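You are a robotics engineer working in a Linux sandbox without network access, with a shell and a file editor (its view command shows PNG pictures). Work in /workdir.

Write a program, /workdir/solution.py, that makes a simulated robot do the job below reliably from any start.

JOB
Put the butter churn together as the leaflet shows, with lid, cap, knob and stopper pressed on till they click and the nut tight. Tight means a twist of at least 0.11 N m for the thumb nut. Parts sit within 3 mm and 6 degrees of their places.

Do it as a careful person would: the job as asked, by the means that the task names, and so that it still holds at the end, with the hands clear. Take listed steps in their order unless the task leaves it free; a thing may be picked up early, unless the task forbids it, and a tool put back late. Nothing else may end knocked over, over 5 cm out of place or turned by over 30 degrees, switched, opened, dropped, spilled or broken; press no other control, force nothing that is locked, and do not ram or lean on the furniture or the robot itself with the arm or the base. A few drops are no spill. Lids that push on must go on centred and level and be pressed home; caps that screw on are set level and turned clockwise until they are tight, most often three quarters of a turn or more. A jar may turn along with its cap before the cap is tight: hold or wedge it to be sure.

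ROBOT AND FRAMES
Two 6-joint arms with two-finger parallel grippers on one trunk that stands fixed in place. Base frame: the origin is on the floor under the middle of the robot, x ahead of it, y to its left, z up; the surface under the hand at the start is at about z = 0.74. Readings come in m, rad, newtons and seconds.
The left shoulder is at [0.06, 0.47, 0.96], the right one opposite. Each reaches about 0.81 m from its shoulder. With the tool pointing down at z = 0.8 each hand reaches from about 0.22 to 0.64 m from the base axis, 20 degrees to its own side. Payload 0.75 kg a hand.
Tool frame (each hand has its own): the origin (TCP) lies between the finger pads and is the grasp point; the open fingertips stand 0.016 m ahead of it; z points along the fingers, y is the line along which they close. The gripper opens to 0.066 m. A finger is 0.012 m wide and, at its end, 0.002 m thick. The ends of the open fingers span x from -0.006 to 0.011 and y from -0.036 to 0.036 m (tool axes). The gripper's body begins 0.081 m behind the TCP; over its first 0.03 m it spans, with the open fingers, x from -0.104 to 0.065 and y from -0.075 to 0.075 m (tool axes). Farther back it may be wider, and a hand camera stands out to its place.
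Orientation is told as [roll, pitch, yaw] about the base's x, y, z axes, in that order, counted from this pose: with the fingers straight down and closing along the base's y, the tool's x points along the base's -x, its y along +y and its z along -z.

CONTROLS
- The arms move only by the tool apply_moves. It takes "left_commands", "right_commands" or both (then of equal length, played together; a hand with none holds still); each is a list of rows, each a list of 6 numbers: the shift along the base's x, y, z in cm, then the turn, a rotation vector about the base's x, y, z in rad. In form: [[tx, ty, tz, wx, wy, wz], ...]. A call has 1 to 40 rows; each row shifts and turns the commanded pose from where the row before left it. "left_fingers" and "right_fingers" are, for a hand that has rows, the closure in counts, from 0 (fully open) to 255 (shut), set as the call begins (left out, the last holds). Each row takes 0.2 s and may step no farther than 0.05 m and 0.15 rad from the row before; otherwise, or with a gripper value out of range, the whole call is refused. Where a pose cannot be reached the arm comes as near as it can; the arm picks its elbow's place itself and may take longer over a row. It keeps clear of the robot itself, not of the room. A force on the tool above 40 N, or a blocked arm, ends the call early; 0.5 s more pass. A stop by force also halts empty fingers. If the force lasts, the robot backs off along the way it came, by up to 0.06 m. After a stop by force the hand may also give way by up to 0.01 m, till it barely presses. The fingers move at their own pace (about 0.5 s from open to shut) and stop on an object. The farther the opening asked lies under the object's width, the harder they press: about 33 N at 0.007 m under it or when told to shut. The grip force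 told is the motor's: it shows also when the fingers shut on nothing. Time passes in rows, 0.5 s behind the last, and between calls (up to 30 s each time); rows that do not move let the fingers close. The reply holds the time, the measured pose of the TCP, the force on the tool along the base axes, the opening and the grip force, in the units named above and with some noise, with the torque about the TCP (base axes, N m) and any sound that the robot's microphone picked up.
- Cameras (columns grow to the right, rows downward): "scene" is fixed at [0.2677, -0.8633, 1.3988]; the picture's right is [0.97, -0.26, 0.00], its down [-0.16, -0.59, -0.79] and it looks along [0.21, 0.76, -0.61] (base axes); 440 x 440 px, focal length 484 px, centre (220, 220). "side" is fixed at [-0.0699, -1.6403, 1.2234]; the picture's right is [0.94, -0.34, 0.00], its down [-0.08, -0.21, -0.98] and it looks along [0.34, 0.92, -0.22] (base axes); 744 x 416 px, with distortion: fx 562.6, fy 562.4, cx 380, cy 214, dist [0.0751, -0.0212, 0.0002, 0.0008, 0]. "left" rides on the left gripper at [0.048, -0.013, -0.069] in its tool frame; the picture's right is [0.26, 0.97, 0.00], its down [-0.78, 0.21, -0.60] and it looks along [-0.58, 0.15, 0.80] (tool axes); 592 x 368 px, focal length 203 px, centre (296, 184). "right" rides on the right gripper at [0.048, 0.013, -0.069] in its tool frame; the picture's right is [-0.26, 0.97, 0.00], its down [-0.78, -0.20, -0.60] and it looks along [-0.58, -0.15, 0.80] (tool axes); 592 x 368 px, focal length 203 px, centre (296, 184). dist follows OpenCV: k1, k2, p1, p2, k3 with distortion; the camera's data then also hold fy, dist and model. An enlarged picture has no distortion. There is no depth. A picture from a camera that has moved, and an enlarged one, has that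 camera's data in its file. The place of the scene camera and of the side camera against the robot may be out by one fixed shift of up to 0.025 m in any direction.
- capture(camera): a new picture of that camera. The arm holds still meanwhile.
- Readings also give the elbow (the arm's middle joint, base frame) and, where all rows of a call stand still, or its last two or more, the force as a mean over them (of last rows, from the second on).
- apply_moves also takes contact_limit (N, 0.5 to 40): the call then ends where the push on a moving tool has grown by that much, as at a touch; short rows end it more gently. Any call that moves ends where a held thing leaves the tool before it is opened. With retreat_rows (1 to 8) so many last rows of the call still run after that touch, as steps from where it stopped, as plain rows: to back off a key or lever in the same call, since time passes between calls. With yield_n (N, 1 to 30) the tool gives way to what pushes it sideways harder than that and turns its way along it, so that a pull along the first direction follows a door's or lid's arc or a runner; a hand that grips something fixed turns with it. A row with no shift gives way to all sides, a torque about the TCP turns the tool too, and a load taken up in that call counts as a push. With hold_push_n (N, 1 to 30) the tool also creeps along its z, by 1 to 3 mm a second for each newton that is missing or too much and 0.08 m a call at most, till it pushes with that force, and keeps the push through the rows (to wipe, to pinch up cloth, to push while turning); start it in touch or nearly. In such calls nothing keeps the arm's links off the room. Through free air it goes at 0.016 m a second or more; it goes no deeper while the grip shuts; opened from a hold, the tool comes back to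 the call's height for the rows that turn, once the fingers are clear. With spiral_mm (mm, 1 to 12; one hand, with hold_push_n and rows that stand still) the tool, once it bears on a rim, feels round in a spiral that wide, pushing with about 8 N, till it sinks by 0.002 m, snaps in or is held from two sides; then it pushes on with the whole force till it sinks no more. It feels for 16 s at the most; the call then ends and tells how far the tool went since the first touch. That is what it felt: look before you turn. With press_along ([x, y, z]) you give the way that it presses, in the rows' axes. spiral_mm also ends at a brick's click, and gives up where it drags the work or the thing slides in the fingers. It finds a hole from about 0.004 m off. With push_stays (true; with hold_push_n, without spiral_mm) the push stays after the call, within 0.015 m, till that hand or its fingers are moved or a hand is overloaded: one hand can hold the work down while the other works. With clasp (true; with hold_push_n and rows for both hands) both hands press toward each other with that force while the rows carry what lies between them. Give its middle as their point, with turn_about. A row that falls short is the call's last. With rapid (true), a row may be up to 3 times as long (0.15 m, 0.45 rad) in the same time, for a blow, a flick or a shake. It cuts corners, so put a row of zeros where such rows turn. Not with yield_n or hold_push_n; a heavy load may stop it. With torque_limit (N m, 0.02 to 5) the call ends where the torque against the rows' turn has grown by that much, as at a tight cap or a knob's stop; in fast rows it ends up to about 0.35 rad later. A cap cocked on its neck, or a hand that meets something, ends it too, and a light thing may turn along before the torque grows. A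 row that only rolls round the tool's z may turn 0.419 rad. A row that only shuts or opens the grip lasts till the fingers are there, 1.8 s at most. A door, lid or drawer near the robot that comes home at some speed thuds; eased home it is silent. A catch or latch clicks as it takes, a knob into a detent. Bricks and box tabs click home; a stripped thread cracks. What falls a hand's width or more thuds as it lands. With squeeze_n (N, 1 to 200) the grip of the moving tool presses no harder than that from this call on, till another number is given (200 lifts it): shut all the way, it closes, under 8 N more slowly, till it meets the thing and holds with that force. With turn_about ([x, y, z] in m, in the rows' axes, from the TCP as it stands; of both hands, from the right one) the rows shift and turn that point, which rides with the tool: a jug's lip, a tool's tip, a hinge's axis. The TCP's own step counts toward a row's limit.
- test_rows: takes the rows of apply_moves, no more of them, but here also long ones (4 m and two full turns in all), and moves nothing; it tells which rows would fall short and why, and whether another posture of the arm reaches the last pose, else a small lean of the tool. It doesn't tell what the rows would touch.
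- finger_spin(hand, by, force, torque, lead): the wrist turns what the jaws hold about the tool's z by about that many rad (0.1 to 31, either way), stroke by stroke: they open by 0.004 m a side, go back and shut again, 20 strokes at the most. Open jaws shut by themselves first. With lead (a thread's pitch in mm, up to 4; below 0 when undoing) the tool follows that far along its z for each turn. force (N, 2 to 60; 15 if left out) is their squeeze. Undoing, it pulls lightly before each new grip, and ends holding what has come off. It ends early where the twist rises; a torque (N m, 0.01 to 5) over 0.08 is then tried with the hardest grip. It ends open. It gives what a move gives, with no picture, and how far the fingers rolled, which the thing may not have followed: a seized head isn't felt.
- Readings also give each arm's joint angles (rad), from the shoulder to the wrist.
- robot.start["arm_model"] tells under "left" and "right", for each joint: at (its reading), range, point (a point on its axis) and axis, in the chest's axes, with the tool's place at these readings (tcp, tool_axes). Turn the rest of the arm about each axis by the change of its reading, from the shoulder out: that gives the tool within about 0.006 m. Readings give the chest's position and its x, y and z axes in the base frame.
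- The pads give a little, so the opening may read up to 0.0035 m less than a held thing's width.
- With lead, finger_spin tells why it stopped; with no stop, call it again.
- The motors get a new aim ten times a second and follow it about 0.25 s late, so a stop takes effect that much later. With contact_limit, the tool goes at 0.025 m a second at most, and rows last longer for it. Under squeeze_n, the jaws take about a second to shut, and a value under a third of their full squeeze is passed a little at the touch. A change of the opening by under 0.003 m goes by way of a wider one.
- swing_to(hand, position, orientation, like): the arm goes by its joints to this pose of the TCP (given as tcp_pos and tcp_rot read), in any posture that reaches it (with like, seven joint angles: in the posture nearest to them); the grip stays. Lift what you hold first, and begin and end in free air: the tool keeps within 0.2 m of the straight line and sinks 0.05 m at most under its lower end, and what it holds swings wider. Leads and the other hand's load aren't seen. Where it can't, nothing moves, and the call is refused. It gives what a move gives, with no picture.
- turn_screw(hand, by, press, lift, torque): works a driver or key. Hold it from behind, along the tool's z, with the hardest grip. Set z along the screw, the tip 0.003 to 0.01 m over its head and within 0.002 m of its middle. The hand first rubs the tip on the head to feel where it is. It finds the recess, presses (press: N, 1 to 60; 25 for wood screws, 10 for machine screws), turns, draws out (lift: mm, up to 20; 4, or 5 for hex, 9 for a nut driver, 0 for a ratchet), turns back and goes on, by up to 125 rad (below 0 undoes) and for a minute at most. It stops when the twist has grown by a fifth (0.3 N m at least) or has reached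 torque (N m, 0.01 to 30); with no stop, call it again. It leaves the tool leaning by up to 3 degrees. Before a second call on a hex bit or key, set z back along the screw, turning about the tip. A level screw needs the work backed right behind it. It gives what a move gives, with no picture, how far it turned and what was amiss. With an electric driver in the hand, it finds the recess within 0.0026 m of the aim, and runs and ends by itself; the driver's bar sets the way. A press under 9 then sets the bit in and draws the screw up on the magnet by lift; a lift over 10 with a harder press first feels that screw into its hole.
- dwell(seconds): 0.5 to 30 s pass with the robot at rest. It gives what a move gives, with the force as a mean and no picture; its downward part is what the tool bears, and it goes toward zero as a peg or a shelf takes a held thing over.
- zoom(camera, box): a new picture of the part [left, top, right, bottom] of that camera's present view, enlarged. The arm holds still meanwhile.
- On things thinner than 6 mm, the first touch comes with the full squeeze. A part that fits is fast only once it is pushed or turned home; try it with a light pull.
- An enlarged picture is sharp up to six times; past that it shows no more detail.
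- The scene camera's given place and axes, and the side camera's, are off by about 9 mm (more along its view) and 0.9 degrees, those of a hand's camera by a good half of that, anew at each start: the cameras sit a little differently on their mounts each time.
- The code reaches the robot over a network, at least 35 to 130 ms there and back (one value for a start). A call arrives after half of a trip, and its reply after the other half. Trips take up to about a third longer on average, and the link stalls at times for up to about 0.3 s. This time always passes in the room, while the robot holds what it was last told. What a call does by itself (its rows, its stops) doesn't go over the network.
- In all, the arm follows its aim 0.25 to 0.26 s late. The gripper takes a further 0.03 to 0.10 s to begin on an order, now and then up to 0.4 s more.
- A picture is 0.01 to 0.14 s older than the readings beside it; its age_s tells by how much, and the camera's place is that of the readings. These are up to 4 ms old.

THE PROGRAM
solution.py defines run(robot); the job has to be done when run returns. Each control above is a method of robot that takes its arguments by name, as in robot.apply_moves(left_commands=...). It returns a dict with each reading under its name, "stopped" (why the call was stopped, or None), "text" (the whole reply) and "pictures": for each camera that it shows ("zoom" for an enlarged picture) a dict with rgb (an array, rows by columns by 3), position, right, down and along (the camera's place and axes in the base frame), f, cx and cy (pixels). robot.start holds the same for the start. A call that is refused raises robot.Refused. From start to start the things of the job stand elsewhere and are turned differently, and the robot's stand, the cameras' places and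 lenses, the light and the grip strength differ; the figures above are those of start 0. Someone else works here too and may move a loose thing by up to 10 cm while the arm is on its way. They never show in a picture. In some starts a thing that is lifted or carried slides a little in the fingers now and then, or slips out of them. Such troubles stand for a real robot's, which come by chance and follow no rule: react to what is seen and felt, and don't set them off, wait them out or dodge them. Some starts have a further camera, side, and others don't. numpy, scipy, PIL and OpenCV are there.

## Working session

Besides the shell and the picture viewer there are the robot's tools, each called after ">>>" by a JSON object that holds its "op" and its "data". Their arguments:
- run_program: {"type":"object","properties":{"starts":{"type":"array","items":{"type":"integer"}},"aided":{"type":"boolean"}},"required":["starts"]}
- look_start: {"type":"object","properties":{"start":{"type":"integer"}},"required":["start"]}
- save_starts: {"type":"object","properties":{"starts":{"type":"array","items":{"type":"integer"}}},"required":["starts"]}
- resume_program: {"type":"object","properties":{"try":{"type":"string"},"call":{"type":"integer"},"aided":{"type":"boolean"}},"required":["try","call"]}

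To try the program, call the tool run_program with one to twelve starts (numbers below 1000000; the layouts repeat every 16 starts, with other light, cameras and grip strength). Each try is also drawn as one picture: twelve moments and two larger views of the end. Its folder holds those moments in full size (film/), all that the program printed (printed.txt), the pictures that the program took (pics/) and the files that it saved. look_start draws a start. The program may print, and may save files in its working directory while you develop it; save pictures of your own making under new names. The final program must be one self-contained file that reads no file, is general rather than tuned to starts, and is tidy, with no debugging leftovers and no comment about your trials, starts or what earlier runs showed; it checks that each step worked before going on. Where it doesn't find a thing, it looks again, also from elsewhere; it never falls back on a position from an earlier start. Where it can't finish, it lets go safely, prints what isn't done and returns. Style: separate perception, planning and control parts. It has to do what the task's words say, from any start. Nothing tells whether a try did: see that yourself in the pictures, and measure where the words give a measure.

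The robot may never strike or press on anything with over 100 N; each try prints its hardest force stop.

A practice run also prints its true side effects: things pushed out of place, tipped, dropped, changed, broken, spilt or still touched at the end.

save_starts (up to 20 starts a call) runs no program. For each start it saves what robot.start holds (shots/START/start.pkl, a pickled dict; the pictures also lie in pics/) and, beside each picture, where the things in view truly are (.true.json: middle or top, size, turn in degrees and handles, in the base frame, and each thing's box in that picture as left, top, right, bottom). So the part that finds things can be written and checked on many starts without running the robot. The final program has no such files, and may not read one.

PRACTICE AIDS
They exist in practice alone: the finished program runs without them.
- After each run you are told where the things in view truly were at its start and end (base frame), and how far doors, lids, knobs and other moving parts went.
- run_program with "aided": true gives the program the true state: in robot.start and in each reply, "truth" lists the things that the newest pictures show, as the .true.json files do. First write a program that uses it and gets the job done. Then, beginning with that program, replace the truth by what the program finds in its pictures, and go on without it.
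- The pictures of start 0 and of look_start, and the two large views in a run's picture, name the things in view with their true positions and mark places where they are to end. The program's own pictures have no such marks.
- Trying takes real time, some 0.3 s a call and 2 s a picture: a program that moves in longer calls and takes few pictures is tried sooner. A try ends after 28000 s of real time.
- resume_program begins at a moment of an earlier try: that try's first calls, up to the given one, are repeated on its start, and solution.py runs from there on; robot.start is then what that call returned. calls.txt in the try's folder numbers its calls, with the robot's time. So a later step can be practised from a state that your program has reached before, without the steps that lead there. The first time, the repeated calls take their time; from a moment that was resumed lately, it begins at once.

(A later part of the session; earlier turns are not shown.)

View /workdir/tmp/a.png

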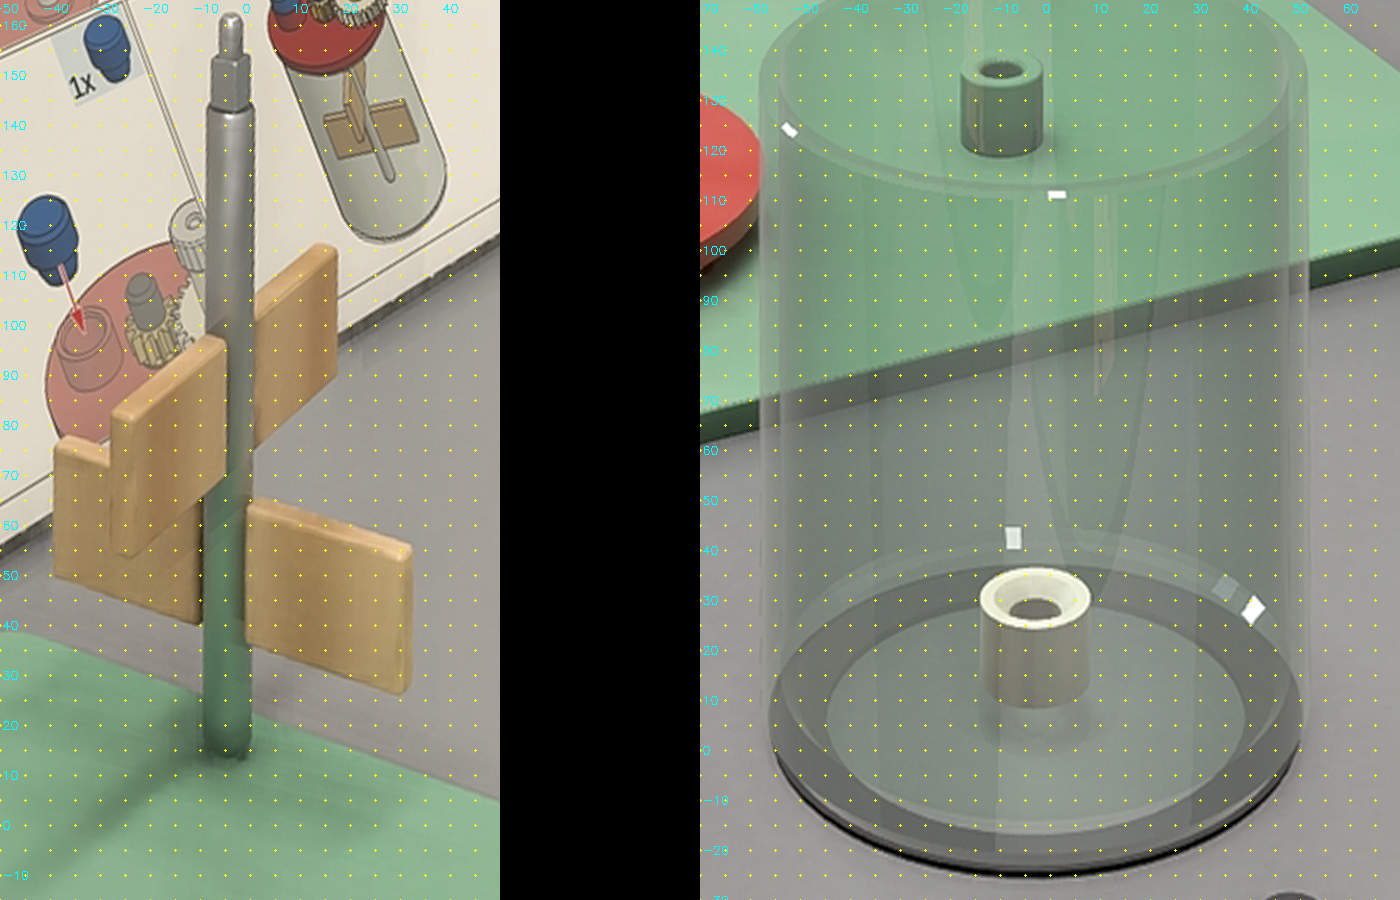

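View /workdir/tmp/b.png

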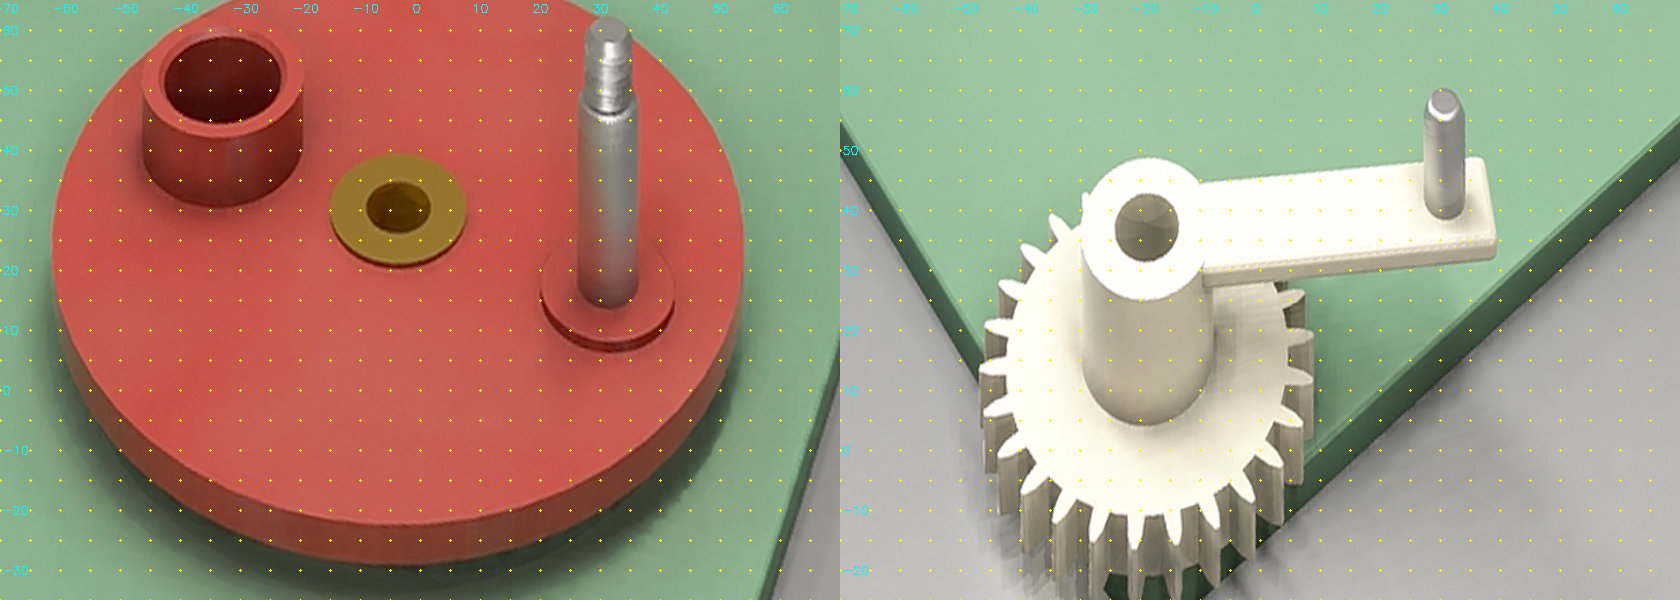

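```bash
cd /workdir && ls -la . src tmp | head -120 && cat src/a_geometry.py
```

```text
.:
total 92
drwxr-xr-x  8 agent agent  4096 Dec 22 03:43 .
drwxr-xr-x 22 root  root   4096 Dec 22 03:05 ..
-rw-r--r--  1 agent agent   501 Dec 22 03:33 an5.py
-rw-r--r--  1 agent agent  3460 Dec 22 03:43 calib_shapes.py
-rw-r--r--  1 agent agent   931 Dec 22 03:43 dv.py
-rw-r--r--  1 agent agent   855 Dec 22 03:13 exp1.py
-rw-r--r--  1 agent agent   564 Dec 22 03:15 exp2.py
-rw-r--r--  1 agent agent  1028 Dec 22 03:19 exp3.py
-rw-r--r--  1 agent agent  1582 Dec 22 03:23 exp4.py
-rw-r--r--  1 agent agent  1708 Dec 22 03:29 exp5.py
-rw-r--r--  1 agent agent  2374 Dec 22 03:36 exp6.py
-rw-r--r--  1 agent agent  1782 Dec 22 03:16 meas.py
drwxr-xr-x  2 agent agent  4096 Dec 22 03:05 pics
drwxr-xr-x 21 agent agent  4096 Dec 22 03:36 runs
drwxr-xr-x 18 agent agent  4096 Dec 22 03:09 shots
-rw-r--r--  1 agent agent 13341 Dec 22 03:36 solution.py
drwxr-xr-x  2 agent agent  4096 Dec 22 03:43 src
drwxr-xr-x  3 agent agent  4096 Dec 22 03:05 start0
drwxr-xr-x  2 agent agent  4096 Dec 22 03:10 tmp
-rw-r--r--  1 agent agent   937 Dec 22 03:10 tools.py

src:
total 52
drwxr-xr-x 2 agent agent 4096 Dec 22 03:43 .
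drwxr-xr-x 8 agent agent 4096 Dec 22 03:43 ..
-rw-r--r-- 1 agent agent 5971 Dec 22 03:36 a_geometry.py
-rw-r--r-- 1 agent agent 9190 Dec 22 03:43 b_shapes.py
-rw-r--r-- 1 agent agent 3901 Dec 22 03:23 base0.py
-rw-r--r-- 1 agent agent 7673 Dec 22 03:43 c_fit.py
-rw-r--r-- 1 agent agent  612 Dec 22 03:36 dev.py
-rw-r--r-- 1 agent agent 4384 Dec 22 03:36 e_control.py

tmp:
total 2644
drwxr-xr-x 2 agent agent   4096 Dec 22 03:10 .
drwxr-xr-x 8 agent agent   4096 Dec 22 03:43 ..
-rw-r--r-- 1 agent agent 927745 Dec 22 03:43 a.png
-rw-r--r-- 1 agent agent 864048 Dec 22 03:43 b.png
-rw-r--r-- 1 agent agent 904456 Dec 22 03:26 c.png
"""Puts the butter churn together with two arms, guided by the hand cameras.

The file has five parts: geometry, models of the things, perception, planning
and control; the job at the end strings them together. Poses are 4 x 4
matrices, lengths are metres unless a name or comment says millimetres.
"""
import itertools

import cv2
import numpy as np
from scipy import ndimage
from scipy.spatial import ConvexHull
from scipy.spatial.transform import Rotation

# =============================================================================
# Geometry
# =============================================================================

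MM = 1e-3
DEG = np.pi / 180
X, Y, Z = np.eye(3)
TOOL_DOWN = np.diag([-1.0, 1.0, -1.0])


def unit(v):
    v = np.asarray(v, float)
    return v / np.maximum(np.linalg.norm(v, axis=-1, keepdims=True), 1e-12)


def norm(v):
    return float(np.linalg.norm(v))


def turn(vector):
    return cv2.Rodrigues(np.asarray(vector, float))[0]


def turn_vector(matrix):
    return Rotation.from_matrix(matrix).as_rotvec()


def turn_onto(a, b):
    """The smallest rotation that takes direction a to direction b."""
    axis = np.cross(unit(a), unit(b))
    if norm(axis) < 1e-9 and np.dot(a, b) < 0:
        axis = np.cross(a, [0.3, 0.5, 0.8])
    return turn(unit(axis) * angle_between(a, b))


def angle_between(a, b):
    return float(np.arccos(np.clip(unit(a) @ unit(b), -1, 1)))


def wrap(angle, period=2 * np.pi):
    return (angle + period / 2) % period - period / 2


def heading(v):
    return float(np.arctan2(v[1], v[0]))


def pose(position=(0, 0, 0), rotation=None):
    result = np.eye(4)
    result[:3, 3] = position
    if rotation is not None:
        result[:3, :3] = rotation
    return result


def spun(angle, position=(0, 0, 0)):
    return pose(position, turn(Z * angle))


def inverse(frame):
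    return pose(-frame[:3, :3].T @ frame[:3, 3], frame[:3, :3].T)


def carry(frame, points):
    return np.asarray(points, float) @ frame[:3, :3].T + frame[:3, 3]


def shifted(frame, shift):
    return pose(frame[:3, 3] + shift, frame[:3, :3])


def turned_about(frame, rotation, pivot):
    return pose(pivot + rotation @ (frame[:3, 3] - pivot), rotation @ frame[:3, :3])


def between(a, b, share):
    step = turn_vector(b[:3, :3] @ a[:3, :3].T)
    return pose(a[:3, 3] + share * (b[:3, 3] - a[:3, 3]), turn(share * step) @ a[:3, :3])


def gap(a, b):
    """Distance and angle between two poses."""
    return norm(a[:3, 3] - b[:3, 3]), norm(turn_vector(a[:3, :3] @ b[:3, :3].T))


def tool_rotation(bearing, tilt=0.0, roll=0.0):
    """Fingers down, leaning out along the bearing by tilt, rolled about themselves."""
    return turn(Z * bearing) @ turn(-Y * tilt) @ TOOL_DOWN @ turn(Z * roll)


class Kinematics:
    """One arm: waist, shoulder, elbow and a three-joint wrist, with the same signs on both sides."""

    USED = [0, 1, 3, 4, 5, 6]
    WRIST_TO_TOOL = np.array([[0, 0, 1.0], [0, 1, 0], [-1, 0, 0]])

    def __init__(self, start, hand):
        model = start["arm_model"][hand]
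        point, axis = (np.array(model[key])[self.USED] for key in ("point", "axis"))
        at = np.array(model["at"])[self.USED]
        self.shoulder = np.array(start["chest position"]) + point[1]
        self.upper = norm(point[2] - point[1])
        self.fore = norm(point[4] - point[2])
        self.hand = norm(np.array(model["tcp"]) - point[4])
        mirror = np.sign(axis[0, 2])
        self.signs = np.array([mirror, 1, 1, mirror, 1, mirror])
        self.crook = np.arccos((point[2] - point[1])[2] / self.upper) - at[1]
        self.limits = np.sort(np.array(model["range"])[self.USED] * self.signs[:, None], axis=1)

    def joints_of(self, angles):
        return np.array(angles)[self.USED] * self.signs

    def angles_of(self, q):
        return [float(a) for a in np.insert(q * self.signs, 2, 0.0)]

    def bearing(self, point):
        return heading(point - self.shoulder)

    def reach(self, point):
        return norm((point - self.shoulder)[:2])

    def chain(self, q):
        """Axis and place of each joint, and the tool's pose."""
        waist = turn(Z * q[0])
        elbow = self.shoulder + waist @ turn(Y * (q[1] + self.crook)) @ Z * self.upper
        fore = waist @ turn(Y * (q[1] + q[2] - np.pi / 2))
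        wrist = elbow + fore[:, 0] * self.fore
        rolled = fore @ turn(X * q[3])
        bent = rolled @ turn(Y * q[4])
        tool = pose(wrist + bent[:, 0] * self.hand, bent @ turn(X * q[5]) @ self.WRIST_TO_TOOL)
        axes = np.array([Z, waist[:, 1], waist[:, 1], fore[:, 0], rolled[:, 1], bent[:, 0]])
        return axes, np.array([self.shoulder, self.shoulder, elbow, wrist, wrist, wrist]), tool

    def forward(self, q):
        return self.chain(q)[2]

    def jacobian(self, q):
        axes, places, tool = self.chain(q)
        return np.hstack([np.cross(axes, tool[:3, 3] - places), axes]).T

    def solve(self, tool, slack=0.0):
        """Joint angles for a tool pose, or None where the arm keeps less than slack in hand."""
        wrist = tool[:3, 3] - tool[:3, 2] * self.hand - self.shoulder
        span, a, b = norm(wrist), self.upper, self.fore
        if not 0.12 < span < a + b - slack - 1e-5:
            return None
        waist = heading(wrist)
        shoulder = (np.arccos(wrist[2] / span) - self.crook
                    - np.arccos((a * a + span * span - b * b) / (2 * a * span)))
        elbow = np.pi + self.crook - np.arccos((a * a + b * b - span * span) / (2 * a * b))
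        m = (turn(Z * waist) @ turn(Y * (shoulder + elbow - np.pi / 2))).T @ tool[:3, :3] @ self.WRIST_TO_TOOL.T
        q = np.array([waist, shoulder, elbow, np.arctan2(m[1, 0], -m[2, 0]),
                      np.arccos(np.clip(m[0, 0], -1, 1)), np.arctan2(m[0, 1], m[0, 2])])
        if slack and (np.any(q < self.limits[:, 0] + 0.1) or np.any(q > self.limits[:, 1] - 0.1)
                      or q[4] < 0.2 or abs(q[3]) > 1.7):
            return None
        return q
```

```bash
cd /workdir && cat src/b_shapes.py src/c_fit.py
```

```text
# =============================================================================
# Models of the things
# =============================================================================

class Shape:
    """Creases, round walls and solid cores of a rigid thing. Built in mm, kept in metres.

    A crease sample is a row of: point, tangent, the normals of its two faces,
    whether it is convex, and how far it lies inside its own core.
    A spot is a row of: point, normal and the number of its material.
    """

    def __init__(self):
        self.creases = np.zeros((0, 14))
        self.spots = np.zeros((0, 7))
        self.walls, self.cylinders, self.blocks = [], [], []

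    def crease(self, points, tangents, first, second, convex=True, inset=0.0):
        columns = np.broadcast_arrays(np.asarray(points, float) * MM, tangents, first, second)
        flags = np.tile([convex, inset * MM], (len(columns[0]), 1))
        self.creases = np.vstack([self.creases, np.hstack([*columns, flags])])

    def spot(self, points, normals, material):
        points, normals = np.broadcast_arrays(np.asarray(points, float) * MM, normals)
        number = np.full((len(points), 1), MATERIALS.index(material))
        self.spots = np.vstack([self.spots, np.hstack([points, normals, number])])

    def lathe(self, profile, material=None, at=(0, 0), faint=(), solid=True):
        """A turned form. The (radius, height) profile runs out, up and in again round the material."""
        profile, centre = np.array(profile, float), np.r_[at, 0.0]
        steps = np.diff(profile, axis=0)
        normals = unit(steps[:, ::-1] * [1, -1])
        for k, (radius, height) in enumerate(profile):
            a, b = max(k - 1, 0), min(k, len(steps) - 1)
            if radius == 0 or k in faint:
                continue
            ring = circle(round(8 * np.sqrt(round(radius))) * 2)
            convex = steps[a, 0] * steps[b, 1] - steps[a, 1] * steps[b, 0] >= 0
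            sunk = normals[a, 0] < -0.1 and normals[b, 1] < 0.99
            self.crease(centre + ring * radius + Z * height, np.cross(Z, ring),
                        ring * normals[a, 0] + Z * normals[a, 1], ring * normals[b, 0] + Z * normals[b, 1],
                        convex, 4.0 * sunk)
        for (r0, z0), (r1, z1), normal in zip(profile, profile[1:], normals):
            if z1 > z0:
                self.walls.append(np.array([*at, r0, z0, r1, z1]) * MM)
                if solid:
                    self.cylinders.append(np.array([*at, min(r0, r1) - 0.25, z0, z1]) * MM)
            length = np.hypot(r1 - r0, z1 - z0)
            if material and length > 2.5 and z1 >= z0:
                for share in (0.5,) if length < 9 else (0.25, 0.75):
                    ring = circle(10)
                    self.spot(centre + ring * (r0 + share * (r1 - r0)) + Z * (z0 + share * (z1 - z0)),
                              ring * normal[0] + Z * normal[1], material)
        return self

    def prism(self, outline, low, high, material=None, hidden=(), step=2.0, hole=False):
        """A convex outline (anticlockwise) drawn up from low to high; hidden sides join other material."""
        corners = np.c_[np.array(outline, float), np.zeros(len(outline))]
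        sides = np.roll(corners, -1, axis=0) - corners
        normals = np.cross(unit(sides), Z)
        for k, (corner, side, normal) in enumerate(zip(corners, sides, normals)):
            if k in hidden:
                continue
            along = corner + spread(norm(side), step)[:, None] * side
            self.crease(along + Z * high, unit(side), -normal if hole else normal, Z)
            if hole:
                continue
            self.crease(along + Z * low, unit(side), normal, -Z)
            if (k - 1) % len(corners) not in hidden and normal @ normals[k - 1] < 0.8:
                heights = low + spread(high - low, 1.5 * step) * (high - low)
                self.crease(corner + heights[:, None] * Z, Z, normal, normals[k - 1])
            if material and norm(side) > 8:
                grid = [corner + u * side + Z * (low + v * (high - low)) for u in (0.2, 0.5, 0.8) for v in (0.3, 0.7)]
                self.spot(grid, normal, material)
        if not hole:
            if material:
                self.spot((corners + corners.mean(axis=0)) / 2 + Z * high, Z, material)
            offsets = np.r_[np.sum(normals * corners, axis=1), high, -low] - 0.12
            self.blocks.append(np.c_[np.vstack([normals, Z, -Z]), offsets * MM])
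        return self

    def teeth(self, count, phase, flank, low, high):
        """Gear teeth; the flank is a list of (radius, half width) from root to tip."""
        outline = np.array([(r, -w) for r, w in flank] + [(r, w) for r, w in flank[::-1]])
        for k in range(count):
            rotation = turn(Z * (phase + 2 * np.pi * k / count))[:2, :2]
            self.prism(outline @ rotation.T, low, high, hidden=(len(outline) - 1,), step=3.0)
        return self

    def joined(self, other, frame):
        """This shape with another one on it, which stands upright in the given frame."""
        whole = Shape()
        rotation, shift = frame[:3, :3], frame[:3, 3]
        creases, spots = other.creases.copy(), other.spots.copy()
        creases[:, :12] = (creases[:, :12].reshape(-1, 3) @ rotation.T).reshape(-1, 12)
        spots[:, :6] = (spots[:, :6].reshape(-1, 3) @ rotation.T).reshape(-1, 6)
        creases[:, :3] += shift
        spots[:, :3] += shift
        whole.creases, whole.spots = np.vstack([self.creases, creases]), np.vstack([self.spots, spots])

        def foot(row):
            return carry(frame, [row[0], row[1], 0])[:2]

        whole.walls = self.walls + [np.r_[foot(w), w[2:] + [0, shift[2], 0, shift[2]]] for w in other.walls]
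        whole.cylinders = self.cylinders + [np.r_[foot(c), c[2], c[3:] + shift[2]] for c in other.cylinders]
        whole.blocks = self.blocks + [np.c_[b[:, :3] @ rotation.T, b[:, 3] + b[:, :3] @ rotation.T @ shift]
                                      for b in other.blocks]
        return whole

    def hides(self, points, eye):
        """Which of the points the shape covers from the eye, both in its own frame."""
        rays = eye - points
        covered = np.zeros(len(points), bool)
        with np.errstate(divide="ignore", invalid="ignore"):
            for x, y, radius, low, high in self.cylinders:
                flat = points[:, :2] - (x, y)
                a, b = np.sum(rays[:, :2] ** 2, axis=1), np.sum(flat * rays[:, :2], axis=1)
                root = np.sqrt(b * b - a * (np.sum(flat ** 2, axis=1) - radius ** 2))
                ends = (np.array([[low + 0.1 * MM], [high - 0.1 * MM]]) - points[:, 2]) / rays[:, 2]
                enter = np.maximum(np.maximum((-b - root) / a, ends.min(axis=0)), 0)
                covered |= enter < np.minimum(np.minimum((root - b) / a, ends.max(axis=0)), 1)
            for planes in self.blocks:
                rate = planes[:, :3] @ rays.T
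                share = (planes[:, 3:] - planes[:, :3] @ points.T) / rate
                covered |= (np.where(rate < 0, share, 0).max(axis=0) < np.where(rate >= 0, share, 1).min(axis=0))
        return covered

    def outline(self, eye):
        """Points and tangents of all edges that show from the eye."""
        rows = self.creases
        rays = unit(eye - rows[:, :3])
        first, second = (np.sum(rays * rows[:, k:k + 3], axis=1) > 0.03 for k in (6, 9))
        keep = np.where(rows[:, 12] > 0, first | second, first & second)
        points, tangents, insets = [rows[keep, :3]], [rows[keep, 3:6]], [rays[keep] * rows[keep, 13:]]
        for x, y, r0, z0, r1, z1 in self.walls:
            flat = eye[:2] - (x, y)
            cosine = (r0 + (r1 - r0) / (z1 - z0) * (eye[2] - z0)) / max(norm(flat), 1e-6)
            if abs(cosine) > 0.97:
                continue
            for side in (-1, 1):
                out = turn(Z * (heading(flat) + side * np.arccos(cosine)))[:, 0]
                low, high = out * r0 + (x, y, z0), out * r1 + (x, y, z1)
                shares = spread(z1 - z0, max(1.3 * MM, (z1 - z0) / 25))
                points.append(low + shares[:, None] * (high - low))
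                tangents.append(np.tile(unit(high - low), (len(shares), 1)))
                insets.append(np.zeros((len(shares), 3)))
        points, tangents, insets = map(np.vstack, (points, tangents, insets))
        seen = ~self.hides(points + insets, eye)
        return points[seen], tangents[seen]

    def patches(self, eye):
        """Points and materials of the spots that show from the eye."""
        rows = self.spots[np.sum(unit(eye - self.spots[:, :3]) * self.spots[:, 3:6], axis=1) > 0.25]
        rows = rows[~self.hides(rows[:, :3], eye)]
        return rows[:, :3], rows[:, 6].astype(int)


def circle(count):
    angles = np.arange(count) * 2 * np.pi / count
    return np.c_[np.cos(angles), np.sin(angles), np.zeros(count)]


def spread(length, step):
    count = max(1, round(length / step))
    return (np.arange(count) + 0.5) / count


def box(x0, x1, half):
    return np.array([(x0, -half), (x1, -half), (x1, half), (x0, half)])


MATERIALS = ["red", "blue", "wood", "brass", "black", "ivory", "steel"]
# =============================================================================
# Perception
# =============================================================================

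class View:
    """A picture with the pose of its camera and the things that stand in its way."""

    def __init__(self, picture, camera=None, screens=()):
        self.rgb = picture["rgb"]
        self.f, self.centre = picture["f"], np.array([picture["cx"], picture["cy"]]) - 0.5
        self.camera = camera_pose(picture) if camera is None else camera
        self.screens = list(screens)
        self.size = np.array(self.rgb.shape[1::-1])
        self.tones = np.log(self.rgb.astype(np.float32) + 20)
        self.blurs = {}

    @property
    def eye(self):
        return self.camera[:3, 3]

    def blurred(self, sigma):
        if sigma not in self.blurs:
            self.blurs[sigma] = cv2.GaussianBlur(self.tones, (0, 0), sigma)
        return self.blurs[sigma]

    def project(self, points):
        local = (np.asarray(points) - self.eye) @ self.camera[:3, :3]
        return self.centre + self.f * local[..., :2] / np.maximum(local[..., 2:], 1e-3)

    def ray(self, pixels):
        flat = (np.asarray(pixels, float) - self.centre) / self.f
        return unit(np.concatenate([flat, np.ones_like(flat[..., :1])], axis=-1) @ self.camera[:3, :3].T)

    def on_level(self, pixels, height):
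        rays = self.ray(pixels)
        return self.eye + rays * (height - self.eye[2]) / np.minimum(rays[..., 2:], -1e-3)

    def scale(self, point):
        """Pixels per metre at a point."""
        return self.f / max((point - self.eye) @ self.camera[:3, 2], 0.02)

    def shows(self, points, margin=3):
        pixels = self.project(points)
        free = np.all((pixels > margin) & (pixels < self.size - 1 - margin), axis=1)
        for shape, frame in self.screens:
            back = inverse(frame)
            free &= ~shape.hides(carry(back, points), carry(back, self.eye))
        return free

    def edges(self, shape, frame):
        """A shape's edge points in its own frame, their pixels and their normals in the picture."""
        points, tangents = shape.outline(carry(inverse(frame), self.eye))
        placed = carry(frame, points)
        pixels = self.project(placed)
        along = self.project(placed + tangents @ frame[:3, :3].T * 1e-4) - pixels
        keep = self.shows(placed) & (np.hypot(*along.T) > 0.15e-4 * self.scale(frame[:3, 3]))
        return points[keep], pixels[keep], unit(along[keep])[:, ::-1] * [1, -1]

    def steps(self, pixels, normals, pace, reach=9, most=4):
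        """Offsets and strengths of the strongest colour steps across each edge point."""
        image = self.blurred(round(max(0.6, 0.55 * pace), 1))
        offsets = np.arange(-reach - 2, reach + 3) * pace
        across = pixels[:, None] + offsets[None, :, None] * normals[:, None]
        aside = (normals[:, ::-1] * [1, -1])[:, None] * max(pace, 1.2)
        lines = [cv2.remap(image, (across + k * aside).astype(np.float32), None, cv2.INTER_LINEAR,
                           borderMode=cv2.BORDER_REPLICATE) for k in (-1, 0, 1)]
        mean = sum(lines) / 3
        slope = np.sqrt(np.mean((mean[:, 2:] - mean[:, :-2]) ** 2, axis=2))
        sideways = np.sqrt(np.mean((lines[2] - lines[0])[:, 2:-2] ** 2, axis=2)) * pace / max(pace, 1.2)
        left, middle, right = slope[:, :-2], slope[:, 1:-1], slope[:, 2:]
        peak = (middle > left) & (middle >= right) & (middle > 1.3 * sideways)
        faint = max(0.02, 2.5 * np.median(slope.min(axis=1) + np.quantile(slope, 0.3, axis=1)))
        strength = np.where(peak, middle ** 2 / (middle ** 2 + (1.5 * faint) ** 2), 0)
        place = offsets[2:-2] + pace * 0.5 * (left - right) / np.minimum(left - 2 * middle + right, -1e-6) * peak
        best = np.argsort(-middle * peak, axis=1)[:, :most]
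        return np.take_along_axis(place, best, 1), np.take_along_axis(strength, best, 1)


def camera_pose(picture):
    axes = Rotation.from_matrix(np.array([picture["right"], picture["down"], picture["along"]]).T)
    return pose(picture["position"], axes.as_matrix())


class Fit:
    """A fitted pose, the share of the edges that were found, and the pose's uncertainty."""

    def __init__(self, frame, score=0.0, count=0, spread_of_pose=None):
        self.frame, self.score, self.count, self.covariance = frame, score, count, spread_of_pose

    def doubt(self, point=(0, 0, 0)):
        """Standard deviation of a point of the thing, in its worst direction."""
        if self.covariance is None:
            return np.inf
        rates = np.hstack([np.eye(3), np.cross(np.eye(3), np.asarray(point, float)).T])
        return float(np.sqrt(np.linalg.eigvalsh(rates @ self.covariance @ rates.T)[-1]))


def fit_pose(shape, guess, views, search=2 * MM, freedom=(20 * MM, 0.3, 0.3), anchor=None):
    """Moves a shape from a guess until its edges lie on the pictures' edges.

    freedom says how far the place, the lean and the spin may differ from the anchor's.
    """
    frame, anchor = guess.copy(), guess if anchor is None else anchor
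    stiffness = np.diag(1 / np.repeat(freedom, (3, 2, 1)) ** 2)
    finest = min(1 / view.scale(frame[:3, 3]) for view in views)
    widths = [search]
    while widths[-1] > 3.5 * finest:
        widths.append(widths[-1] * 0.55)
    for width in widths + [widths[-1]]:
        matches = []
        for view in views:
            points, pixels, normals = view.edges(shape, frame)
            if len(points) >= 8:
                scale = view.scale(carry(frame, points.mean(axis=0)))
                pace = max(0.8, width * scale / 7)
                offsets, strengths = view.steps(pixels, normals, pace)
                matches.append((view, points, normals, np.sum(pixels * normals, axis=1)[:, None] + offsets,
                                strengths, max(0.7, width * scale / 4), scale))
        if not matches:
            return Fit(guess)
        for ease in (1.6, 1.2, 1.0, 0.8):
            normal = stiffness.copy()
            pull = stiffness @ np.r_[frame[:3, :3].T @ (anchor[:3, 3] - frame[:3, 3]),
                                     turn_vector(frame[:3, :3].T @ anchor[:3, :3])]
            for view, points, normals, found, strengths, sigma, _ in matches:
                misses, rates = edge_misses(view, frame, points, normals, found)
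                likely = strengths * np.exp(-0.5 * (misses / (sigma * ease)) ** 2)
                weights = likely / (likely.sum(axis=1, keepdims=True) + 0.15) / (sigma * ease) ** 2
                normal += rates.T @ (rates * weights.sum(axis=1)[:, None])
                pull += rates.T @ np.sum(weights * misses, axis=1)
            step = np.linalg.solve(normal, pull)
            frame = frame @ pose(step[:3], turn(step[3:]))
    hits = []
    for view, points, normals, found, strengths, _, scale in matches:
        misses, _ = edge_misses(view, frame, points, normals, found)
        hits.append(np.max(strengths * np.exp(-0.5 * (misses / max(0.9, 0.18 * MM * scale)) ** 2), axis=1))
    hits = np.concatenate(hits)
    return Fit(frame, float(hits.mean()), len(hits), np.linalg.inv(normal))


def edge_misses(view, frame, points, normals, found):
    """Pixels from each edge point to its candidates, and how they change with the pose."""
    seen = inverse(view.camera) @ frame
    local = carry(seen, points)
    flat = local[:, :2] / local[:, 2:]
    misses = found - np.sum((view.centre + view.f * flat) * normals, axis=1)[:, None]
    gradient = view.f / local[:, 2:] * np.c_[normals, -np.sum(normals * flat, axis=1)] @ seen[:3, :3]
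    return misses, np.hstack([gradient, np.cross(points, gradient)])
```

```bash
cd /workdir && cat src/e_control.py src/dev.py calib_shapes.py dv.py tools.py
```

```text
# =============================================================================
# Control
# =============================================================================

class Arm:
    """One arm with its soft, sticking joints.

    Each joint stops short of its command by a dead band whose middle is the sag
    under gravity. Paths are commanded that much ahead, and what still differs
    is learnt from the readings.
    """

    FULL_OPENING = 0.066
    SQUEEZE = 200

    def __init__(self, robot, hand):
        self.robot, self.hand = robot, hand
        self.body = Kinematics(robot.start, hand)
        self.sounds = []
        self.take(robot.start)
        self.command = self.tool.copy()
        self.bias = -self.sag(self.q)
        self.way = np.zeros(6)

    def take(self, reply):
        key = self.hand + "_"
        self.tool = pose(reply[key + "tcp_pos"],
                         Rotation.from_euler("xyz", reply[key + "tcp_rot"]).as_matrix() @ TOOL_DOWN)
        self.q = self.body.joints_of(reply[key + "joint angles"])
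        self.width = reply[key + "grip_width"]
        self.force = np.array(reply.get(key + "mean force", reply[key + "contact_force"]))
        self.reply = reply
        return reply

    def sag(self, q):
        reach = self.body.reach(self.body.forward(q)[:3, 3])
        return np.array([0, -0.056 * reach, -0.003, 0, -0.003, 0])

    def dead_band(self, q):
        reach = self.body.reach(self.body.forward(q)[:3, 3])
        return np.array([0.002, 0.009 + 0.023 * reach, 0.008, 0.003, 0.004, 0.0025])

    def command_for(self, q, way):
        ahead = q + self.sag(q) + way * self.dead_band(q) + self.bias
        ahead[2] = max(ahead[2], self.body.crook + 0.06)
        return self.body.forward(ahead)

    def play(self, commands, opening=None, **options):
        """Sends commanded poses as rows; too long a step is split."""
        rows = []
        for command in commands:
            shift = command[:3, 3] - self.command[:3, 3]
            twist = turn_vector(command[:3, :3] @ self.command[:3, :3].T)
            count = int(max(norm(shift) / 0.048, norm(twist) / 0.145)) + 1
            rows += [[float(v) for v in np.r_[shift * 100, twist] / count]] * count
            self.command = command
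        if opening is not None:
            options[self.hand + "_fingers"] = int(np.clip(round(255 * (1 - opening / self.FULL_OPENING)), 0, 255))
        for first in range(0, len(rows), 40):
            self.take(self.robot.apply_moves(**{self.hand + "_commands": rows[first:first + 40]}, **options))
            if self.reply["stopped"]:
                break
        return self.reply

    def follow(self, joints, **options):
        commands, last = [], self.q
        for q in joints:
            self.way = np.where(np.abs(q - last) > 0.001, np.sign(q - last), self.way)
            commands.append(self.command_for(q, self.way))
            last = q
        return self.play(commands, **options)

    def line(self, start, goal, pace):
        distance, angle = gap(start, goal)
        count = int(max(distance / pace, angle / min(0.12, 4 * pace))) + 1
        shares = np.arange(1, count + 1) / count
        if count > 2 and pace > 0.01:
            shares = np.r_[shares[:-1], 1 - 0.35 / count, 1 - 0.1 / count, 1]
        return [self.body.solve(between(start, goal, share)) for share in shares]

    def move(self, *goals, pace=0.03, **options):
        joints, start = [], self.tool
        for goal in goals:
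            joints += self.line(start, goal, pace)
            start = goal
        return self.follow([q for q in joints if q is not None], **options)

    def learn(self, q):
        self.bias += np.clip(q - self.q, -0.02, 0.02) * 0.8

    def settle(self, goal, onward=-Z, **options):
        """Comes to rest on the goal, every joint from the side it will go on to."""
        q = self.body.solve(goal)
        rates = np.linalg.solve(self.body.jacobian(q), np.r_[onward, 0, 0, 0])
        self.way = np.where(rates < -0.2, -1.0, 1.0)
        back = self.command_for(q - self.way * 0.008, -self.way)
        end = self.command_for(q, self.way)
        self.play([back] * 2 + [between(back, end, s) for s in (0.35, 0.6, 0.8, 0.93, 1, 1)], **options)
        self.learn(q)

    def grip(self, opening, rows=4, **options):
        return self.play([self.command] * rows, opening, **options)


import pickle, time, os
np.set_printoptions(suppress=True, linewidth=200, precision=4)
LOG=open('log.txt','w') if os.path.exists('.link') else None
def log(*a): print(*a,file=LOG,flush=True)
def tr(reply,name):
    return [t for t in reply['truth'] if name in t['name']][0]
def zoom_at(robot, cam, pic, P, k):
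    v=np.array(P)-pic['position']; z=v@pic['along']
    u=pic['cx']+pic['f']*(v@pic['right'])/z; w=pic['cy']+pic['f']*(v@pic['down'])/z
    H,W=pic['rgb'].shape[:2]; a,b=W/k/2,H/k/2
    u=np.clip(u,a,W-a); w=np.clip(w,b,H-b)
    return robot.zoom(camera=cam, box=[int(u-a),int(w-b),int(u+a),int(w+b)])
def mk(name,d):
    S=Shape()
    if name=='cap': return S.lathe([(0,0),(d['r'],0),(d['r'],d['h1']),(d['r2'],d['h']),(0,d['h'])],'black')
    if name=='knob': return S.lathe([(0,0),(d['r'],0),(d['r'],d['h1']),(d['r2'],d['h']),(0,d['h'])],'wood')
    if name=='stopper': return S.lathe([(0,0),(d['r0'],0),(d['r1'],d['h0']),(d['r1'],d['h1']),(d['r'],d['h1']),(d['r'],d['h2']),(d['r2'],d['h']),(0,d['h'])],'blue',faint=(2,))
    if name=='nut': return S.lathe([(0,0),(d['r0'],0),(d['r'],d['h0']),(d['r'],d['h1']),(d['r2'],d['h']),(d['ri'],d['h']),(d['ri'],2)],'steel',faint=(6,))
    if name=='gear':
        S.lathe([(0,0),(d['r'],0),(d['r'],d['h']),(5.5,d['h'])],'brass',faint=(3,))
        S.teeth(12,15*DEG,[(d['r'],d['w0']),(12,d['w1']),(d['rt'],d['w2'])],d['z0'],d['h']-d['z0'])
        return S.prism(box(-d['s'],d['s'],d['s']),0,d['h'],hole=True)
    if name=='wheel':
        S.lathe([(0,0),(d['r'],0),(d['r'],d['h']),(d['rh'],d['h']),(d['rh'],d['hh']),(d['ri'],d['hh']),(d['ri'],9)],'ivory',faint=(6,))
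        S.teeth(int(d['n']),d['ph']*DEG,[(d['r'],d['w0']),(d['rm'],d['w1']),(d['rt'],d['w2'])],d['z0'],d['h']-d['z0'])
        S.prism(box(9,d['L'],d['aw']),d['a0'],d['a1'],'ivory',hidden=(3,))
        return S.lathe([(d['rp'],d['a1']),(d['rp'],d['p1']),(d['rp2'],d['ph1']),(0,d['ph1'])],'steel',at=(d['px'],0))
    if name=='lid':
        S.lathe([(d['ru'],0),(d['ru'],d['h0']),(d['r'],d['h0']),(d['r'],d['h']),(12,d['h'])],'red',faint=(4,))
        S.lathe([(d['rb'],d['hb']),(d['rbi'],d['hb']),(d['rbi'],5)],'brass',faint=(2,))
        S.lathe([(d['rf'],d['h']),(d['rf'],d['hf']),(d['rfi'],d['hf']),(d['rfi'],5)],'red',at=(d['fx'],0),faint=(3,))
        S.lathe([(d['rs'],d['h']),(d['rs'],d['hs']),(d['rp'],d['hs'])],'red',at=(d['px'],0),faint=(2,))
        return S.lathe([(d['rp'],d['hs']),(d['rp'],d['hp']),(d['rt'],d['hp']),(d['rt'],d['ht1']),(d['rt2'],d['ht']),(0,d['ht'])],'steel',at=(d['px'],0))
    if name=='jar':
        S.lathe([(d['r'],d['z0']),(d['r'],d['h']),(d['ri'],d['h'])],solid=False)
        S.lathe([(d['ro'],d['zr']),(d['rr'],d['zr'])],solid=False)
        return S.lathe([(d['rs'],d['zf']),(d['rs'],d['hs']),(d['rf'],d['hs']),(d['rh'],d['hf']),(d['rh'],8)],'ivory',faint=(4,))
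    if name=='paddle':
        S.lathe([(0,0),(d['r0'],0),(d['r'],d['h0']),(d['r'],d['h1']),(2.5,d['h1'])],'steel',faint=(2,4))
        S.prism(box(-d['s'],d['s'],d['s']),d['h1'],d['h2'],step=1.5)
        S.lathe([(d['rp'],d['h2']),(d['rp'],d['h3']),(d['rp2'],d['h']),(0,d['h'])])
        for k in range(4):
            lo,hi=(d['b0'],d['b1']) if k%2==0 else (d['b2'],d['b3'])
            S.prism(box(d['bi'],d['bo'],d['bw'])@turn(Z*k*np.pi/2)[:2,:2].T,lo,hi,'wood',step=3.5)
        return S
DIM=dict(
cap=dict(r=8,h1=11,r2=6,h=13),knob=dict(r=9.5,h1=30,r2=7,h=32),
stopper=dict(r0=7.8,r1=9.8,h0=3.5,h1=10,r=13,h2=20,r2=11,h=22),
nut=dict(r0=12,r=13.1,h0=1,h1=11,r2=12,h=12,ri=4.1),
gear=dict(r=9.5,h=9.5,w0=1.6,w1=1.1,rt=14,w2=.4,z0=.2,s=3.8),
wheel=dict(r=22.5,h=8,rh=11,hh=28,ri=5,n=25,ph=0,w0=1.7,rm=25.5,w1=1.2,rt=27.5,w2=.4,z0=.2,L=58,aw=7,a0=24,a1=28,rp=3.5,p1=44.5,rp2=2.3,ph1=46,px=52),
lid=dict(ru=50,h0=9,r=58,h=15,rb=11,hb=15.4,rbi=5,rf=13,hf=27,rfi=10,fx=-34,rs=11,hs=17,px=37,rp=4.7,hp=46,rt=3.8,ht1=56,rt2=2.5,ht=57.5),
jar=dict(r=55.5,z0=1,h=130,ri=52,ro=54,zr=1.5,rr=44,rs=11,zf=7,hs=23,rf=8.3,rh=4.6,hf=19),
paddle=dict(r0=3,r=4.5,h0=2,h1=131,s=3,h2=141,rp=2.3,h3=146.5,rp2=1.4,h=148,b0=24,b1=52,b2=60,b3=88,bi=5,bo=41,bw=2.5))
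import pickle,sys,glob,json,time
for f in ('src/a_geometry.py','src/b_shapes.py','src/c_fit.py','calib_shapes.py'): exec(open(f).read())
from tools import sheet
np.set_printoptions(suppress=True,precision=2,linewidth=200)
def draw(view,items,k=1,crop=None,gam=.8):
    im=(255*(view.rgb/255.)**gam).astype(np.uint8); im=cv2.resize(im,None,fx=k,fy=k,interpolation=cv2.INTER_CUBIC); allp=[]
    for (shape,frame),col in zip(items,[(255,0,255),(0,255,255),(255,255,0),(255,0,0)]):
        _,px,n=view.edges(shape,frame); allp.append(px)
        for p,m in zip(px,n):
            t=np.array([m[1],-m[0]])*1.5; p=(p+.5)*k-.5
            cv2.line(im,tuple(((p-t)*16).round().astype(int)),tuple(((p+t)*16).round().astype(int)),col,1,cv2.LINE_AA,4)
    if crop and len(allp[0]):
        c=(allp[0].min(0)+allp[0].max(0))/2*k; M=np.float32([[1,0,int(crop/2-c[0])],[0,1,int(crop/2-c[1])]]); im=cv2.warpAffine(im,M,(crop,crop))
    return im
import sys, numpy as np
from PIL import Image, ImageDraw
def sheet(files, out, cols=3, scale=1.0, label=True):
    ims=[Image.open(f).convert('RGB') if isinstance(f,str) else Image.fromarray(f) for f in files]
    ims=[i.resize((int(i.width*scale),int(i.height*scale)),Image.LANCZOS) for i in ims]
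    w=max(i.width for i in ims); h=max(i.height for i in ims)
    rows=(len(ims)+cols-1)//cols
    S=Image.new('RGB',(w*cols,h*rows))
    for k,i in enumerate(ims):
        if label:
            d=ImageDraw.Draw(i); t=files[k].split('/')[-1] if isinstance(files[k],str) else str(k)
            if isinstance(files[k],str) and files[k].startswith('shots'): t=files[k].split('/')[1]+' '+t
            d.rectangle([0,0,6*len(t)+4,12],fill=(0,0,0)); d.text((2,0),t,fill=(255,255,0))
        S.paste(i,((k%cols)*w,(k//cols)*h))
    S.save(out)
if __name__=='__main__':
    sheet(sys.argv[4:], sys.argv[1], int(sys.argv[2]), float(sys.argv[3]))
```

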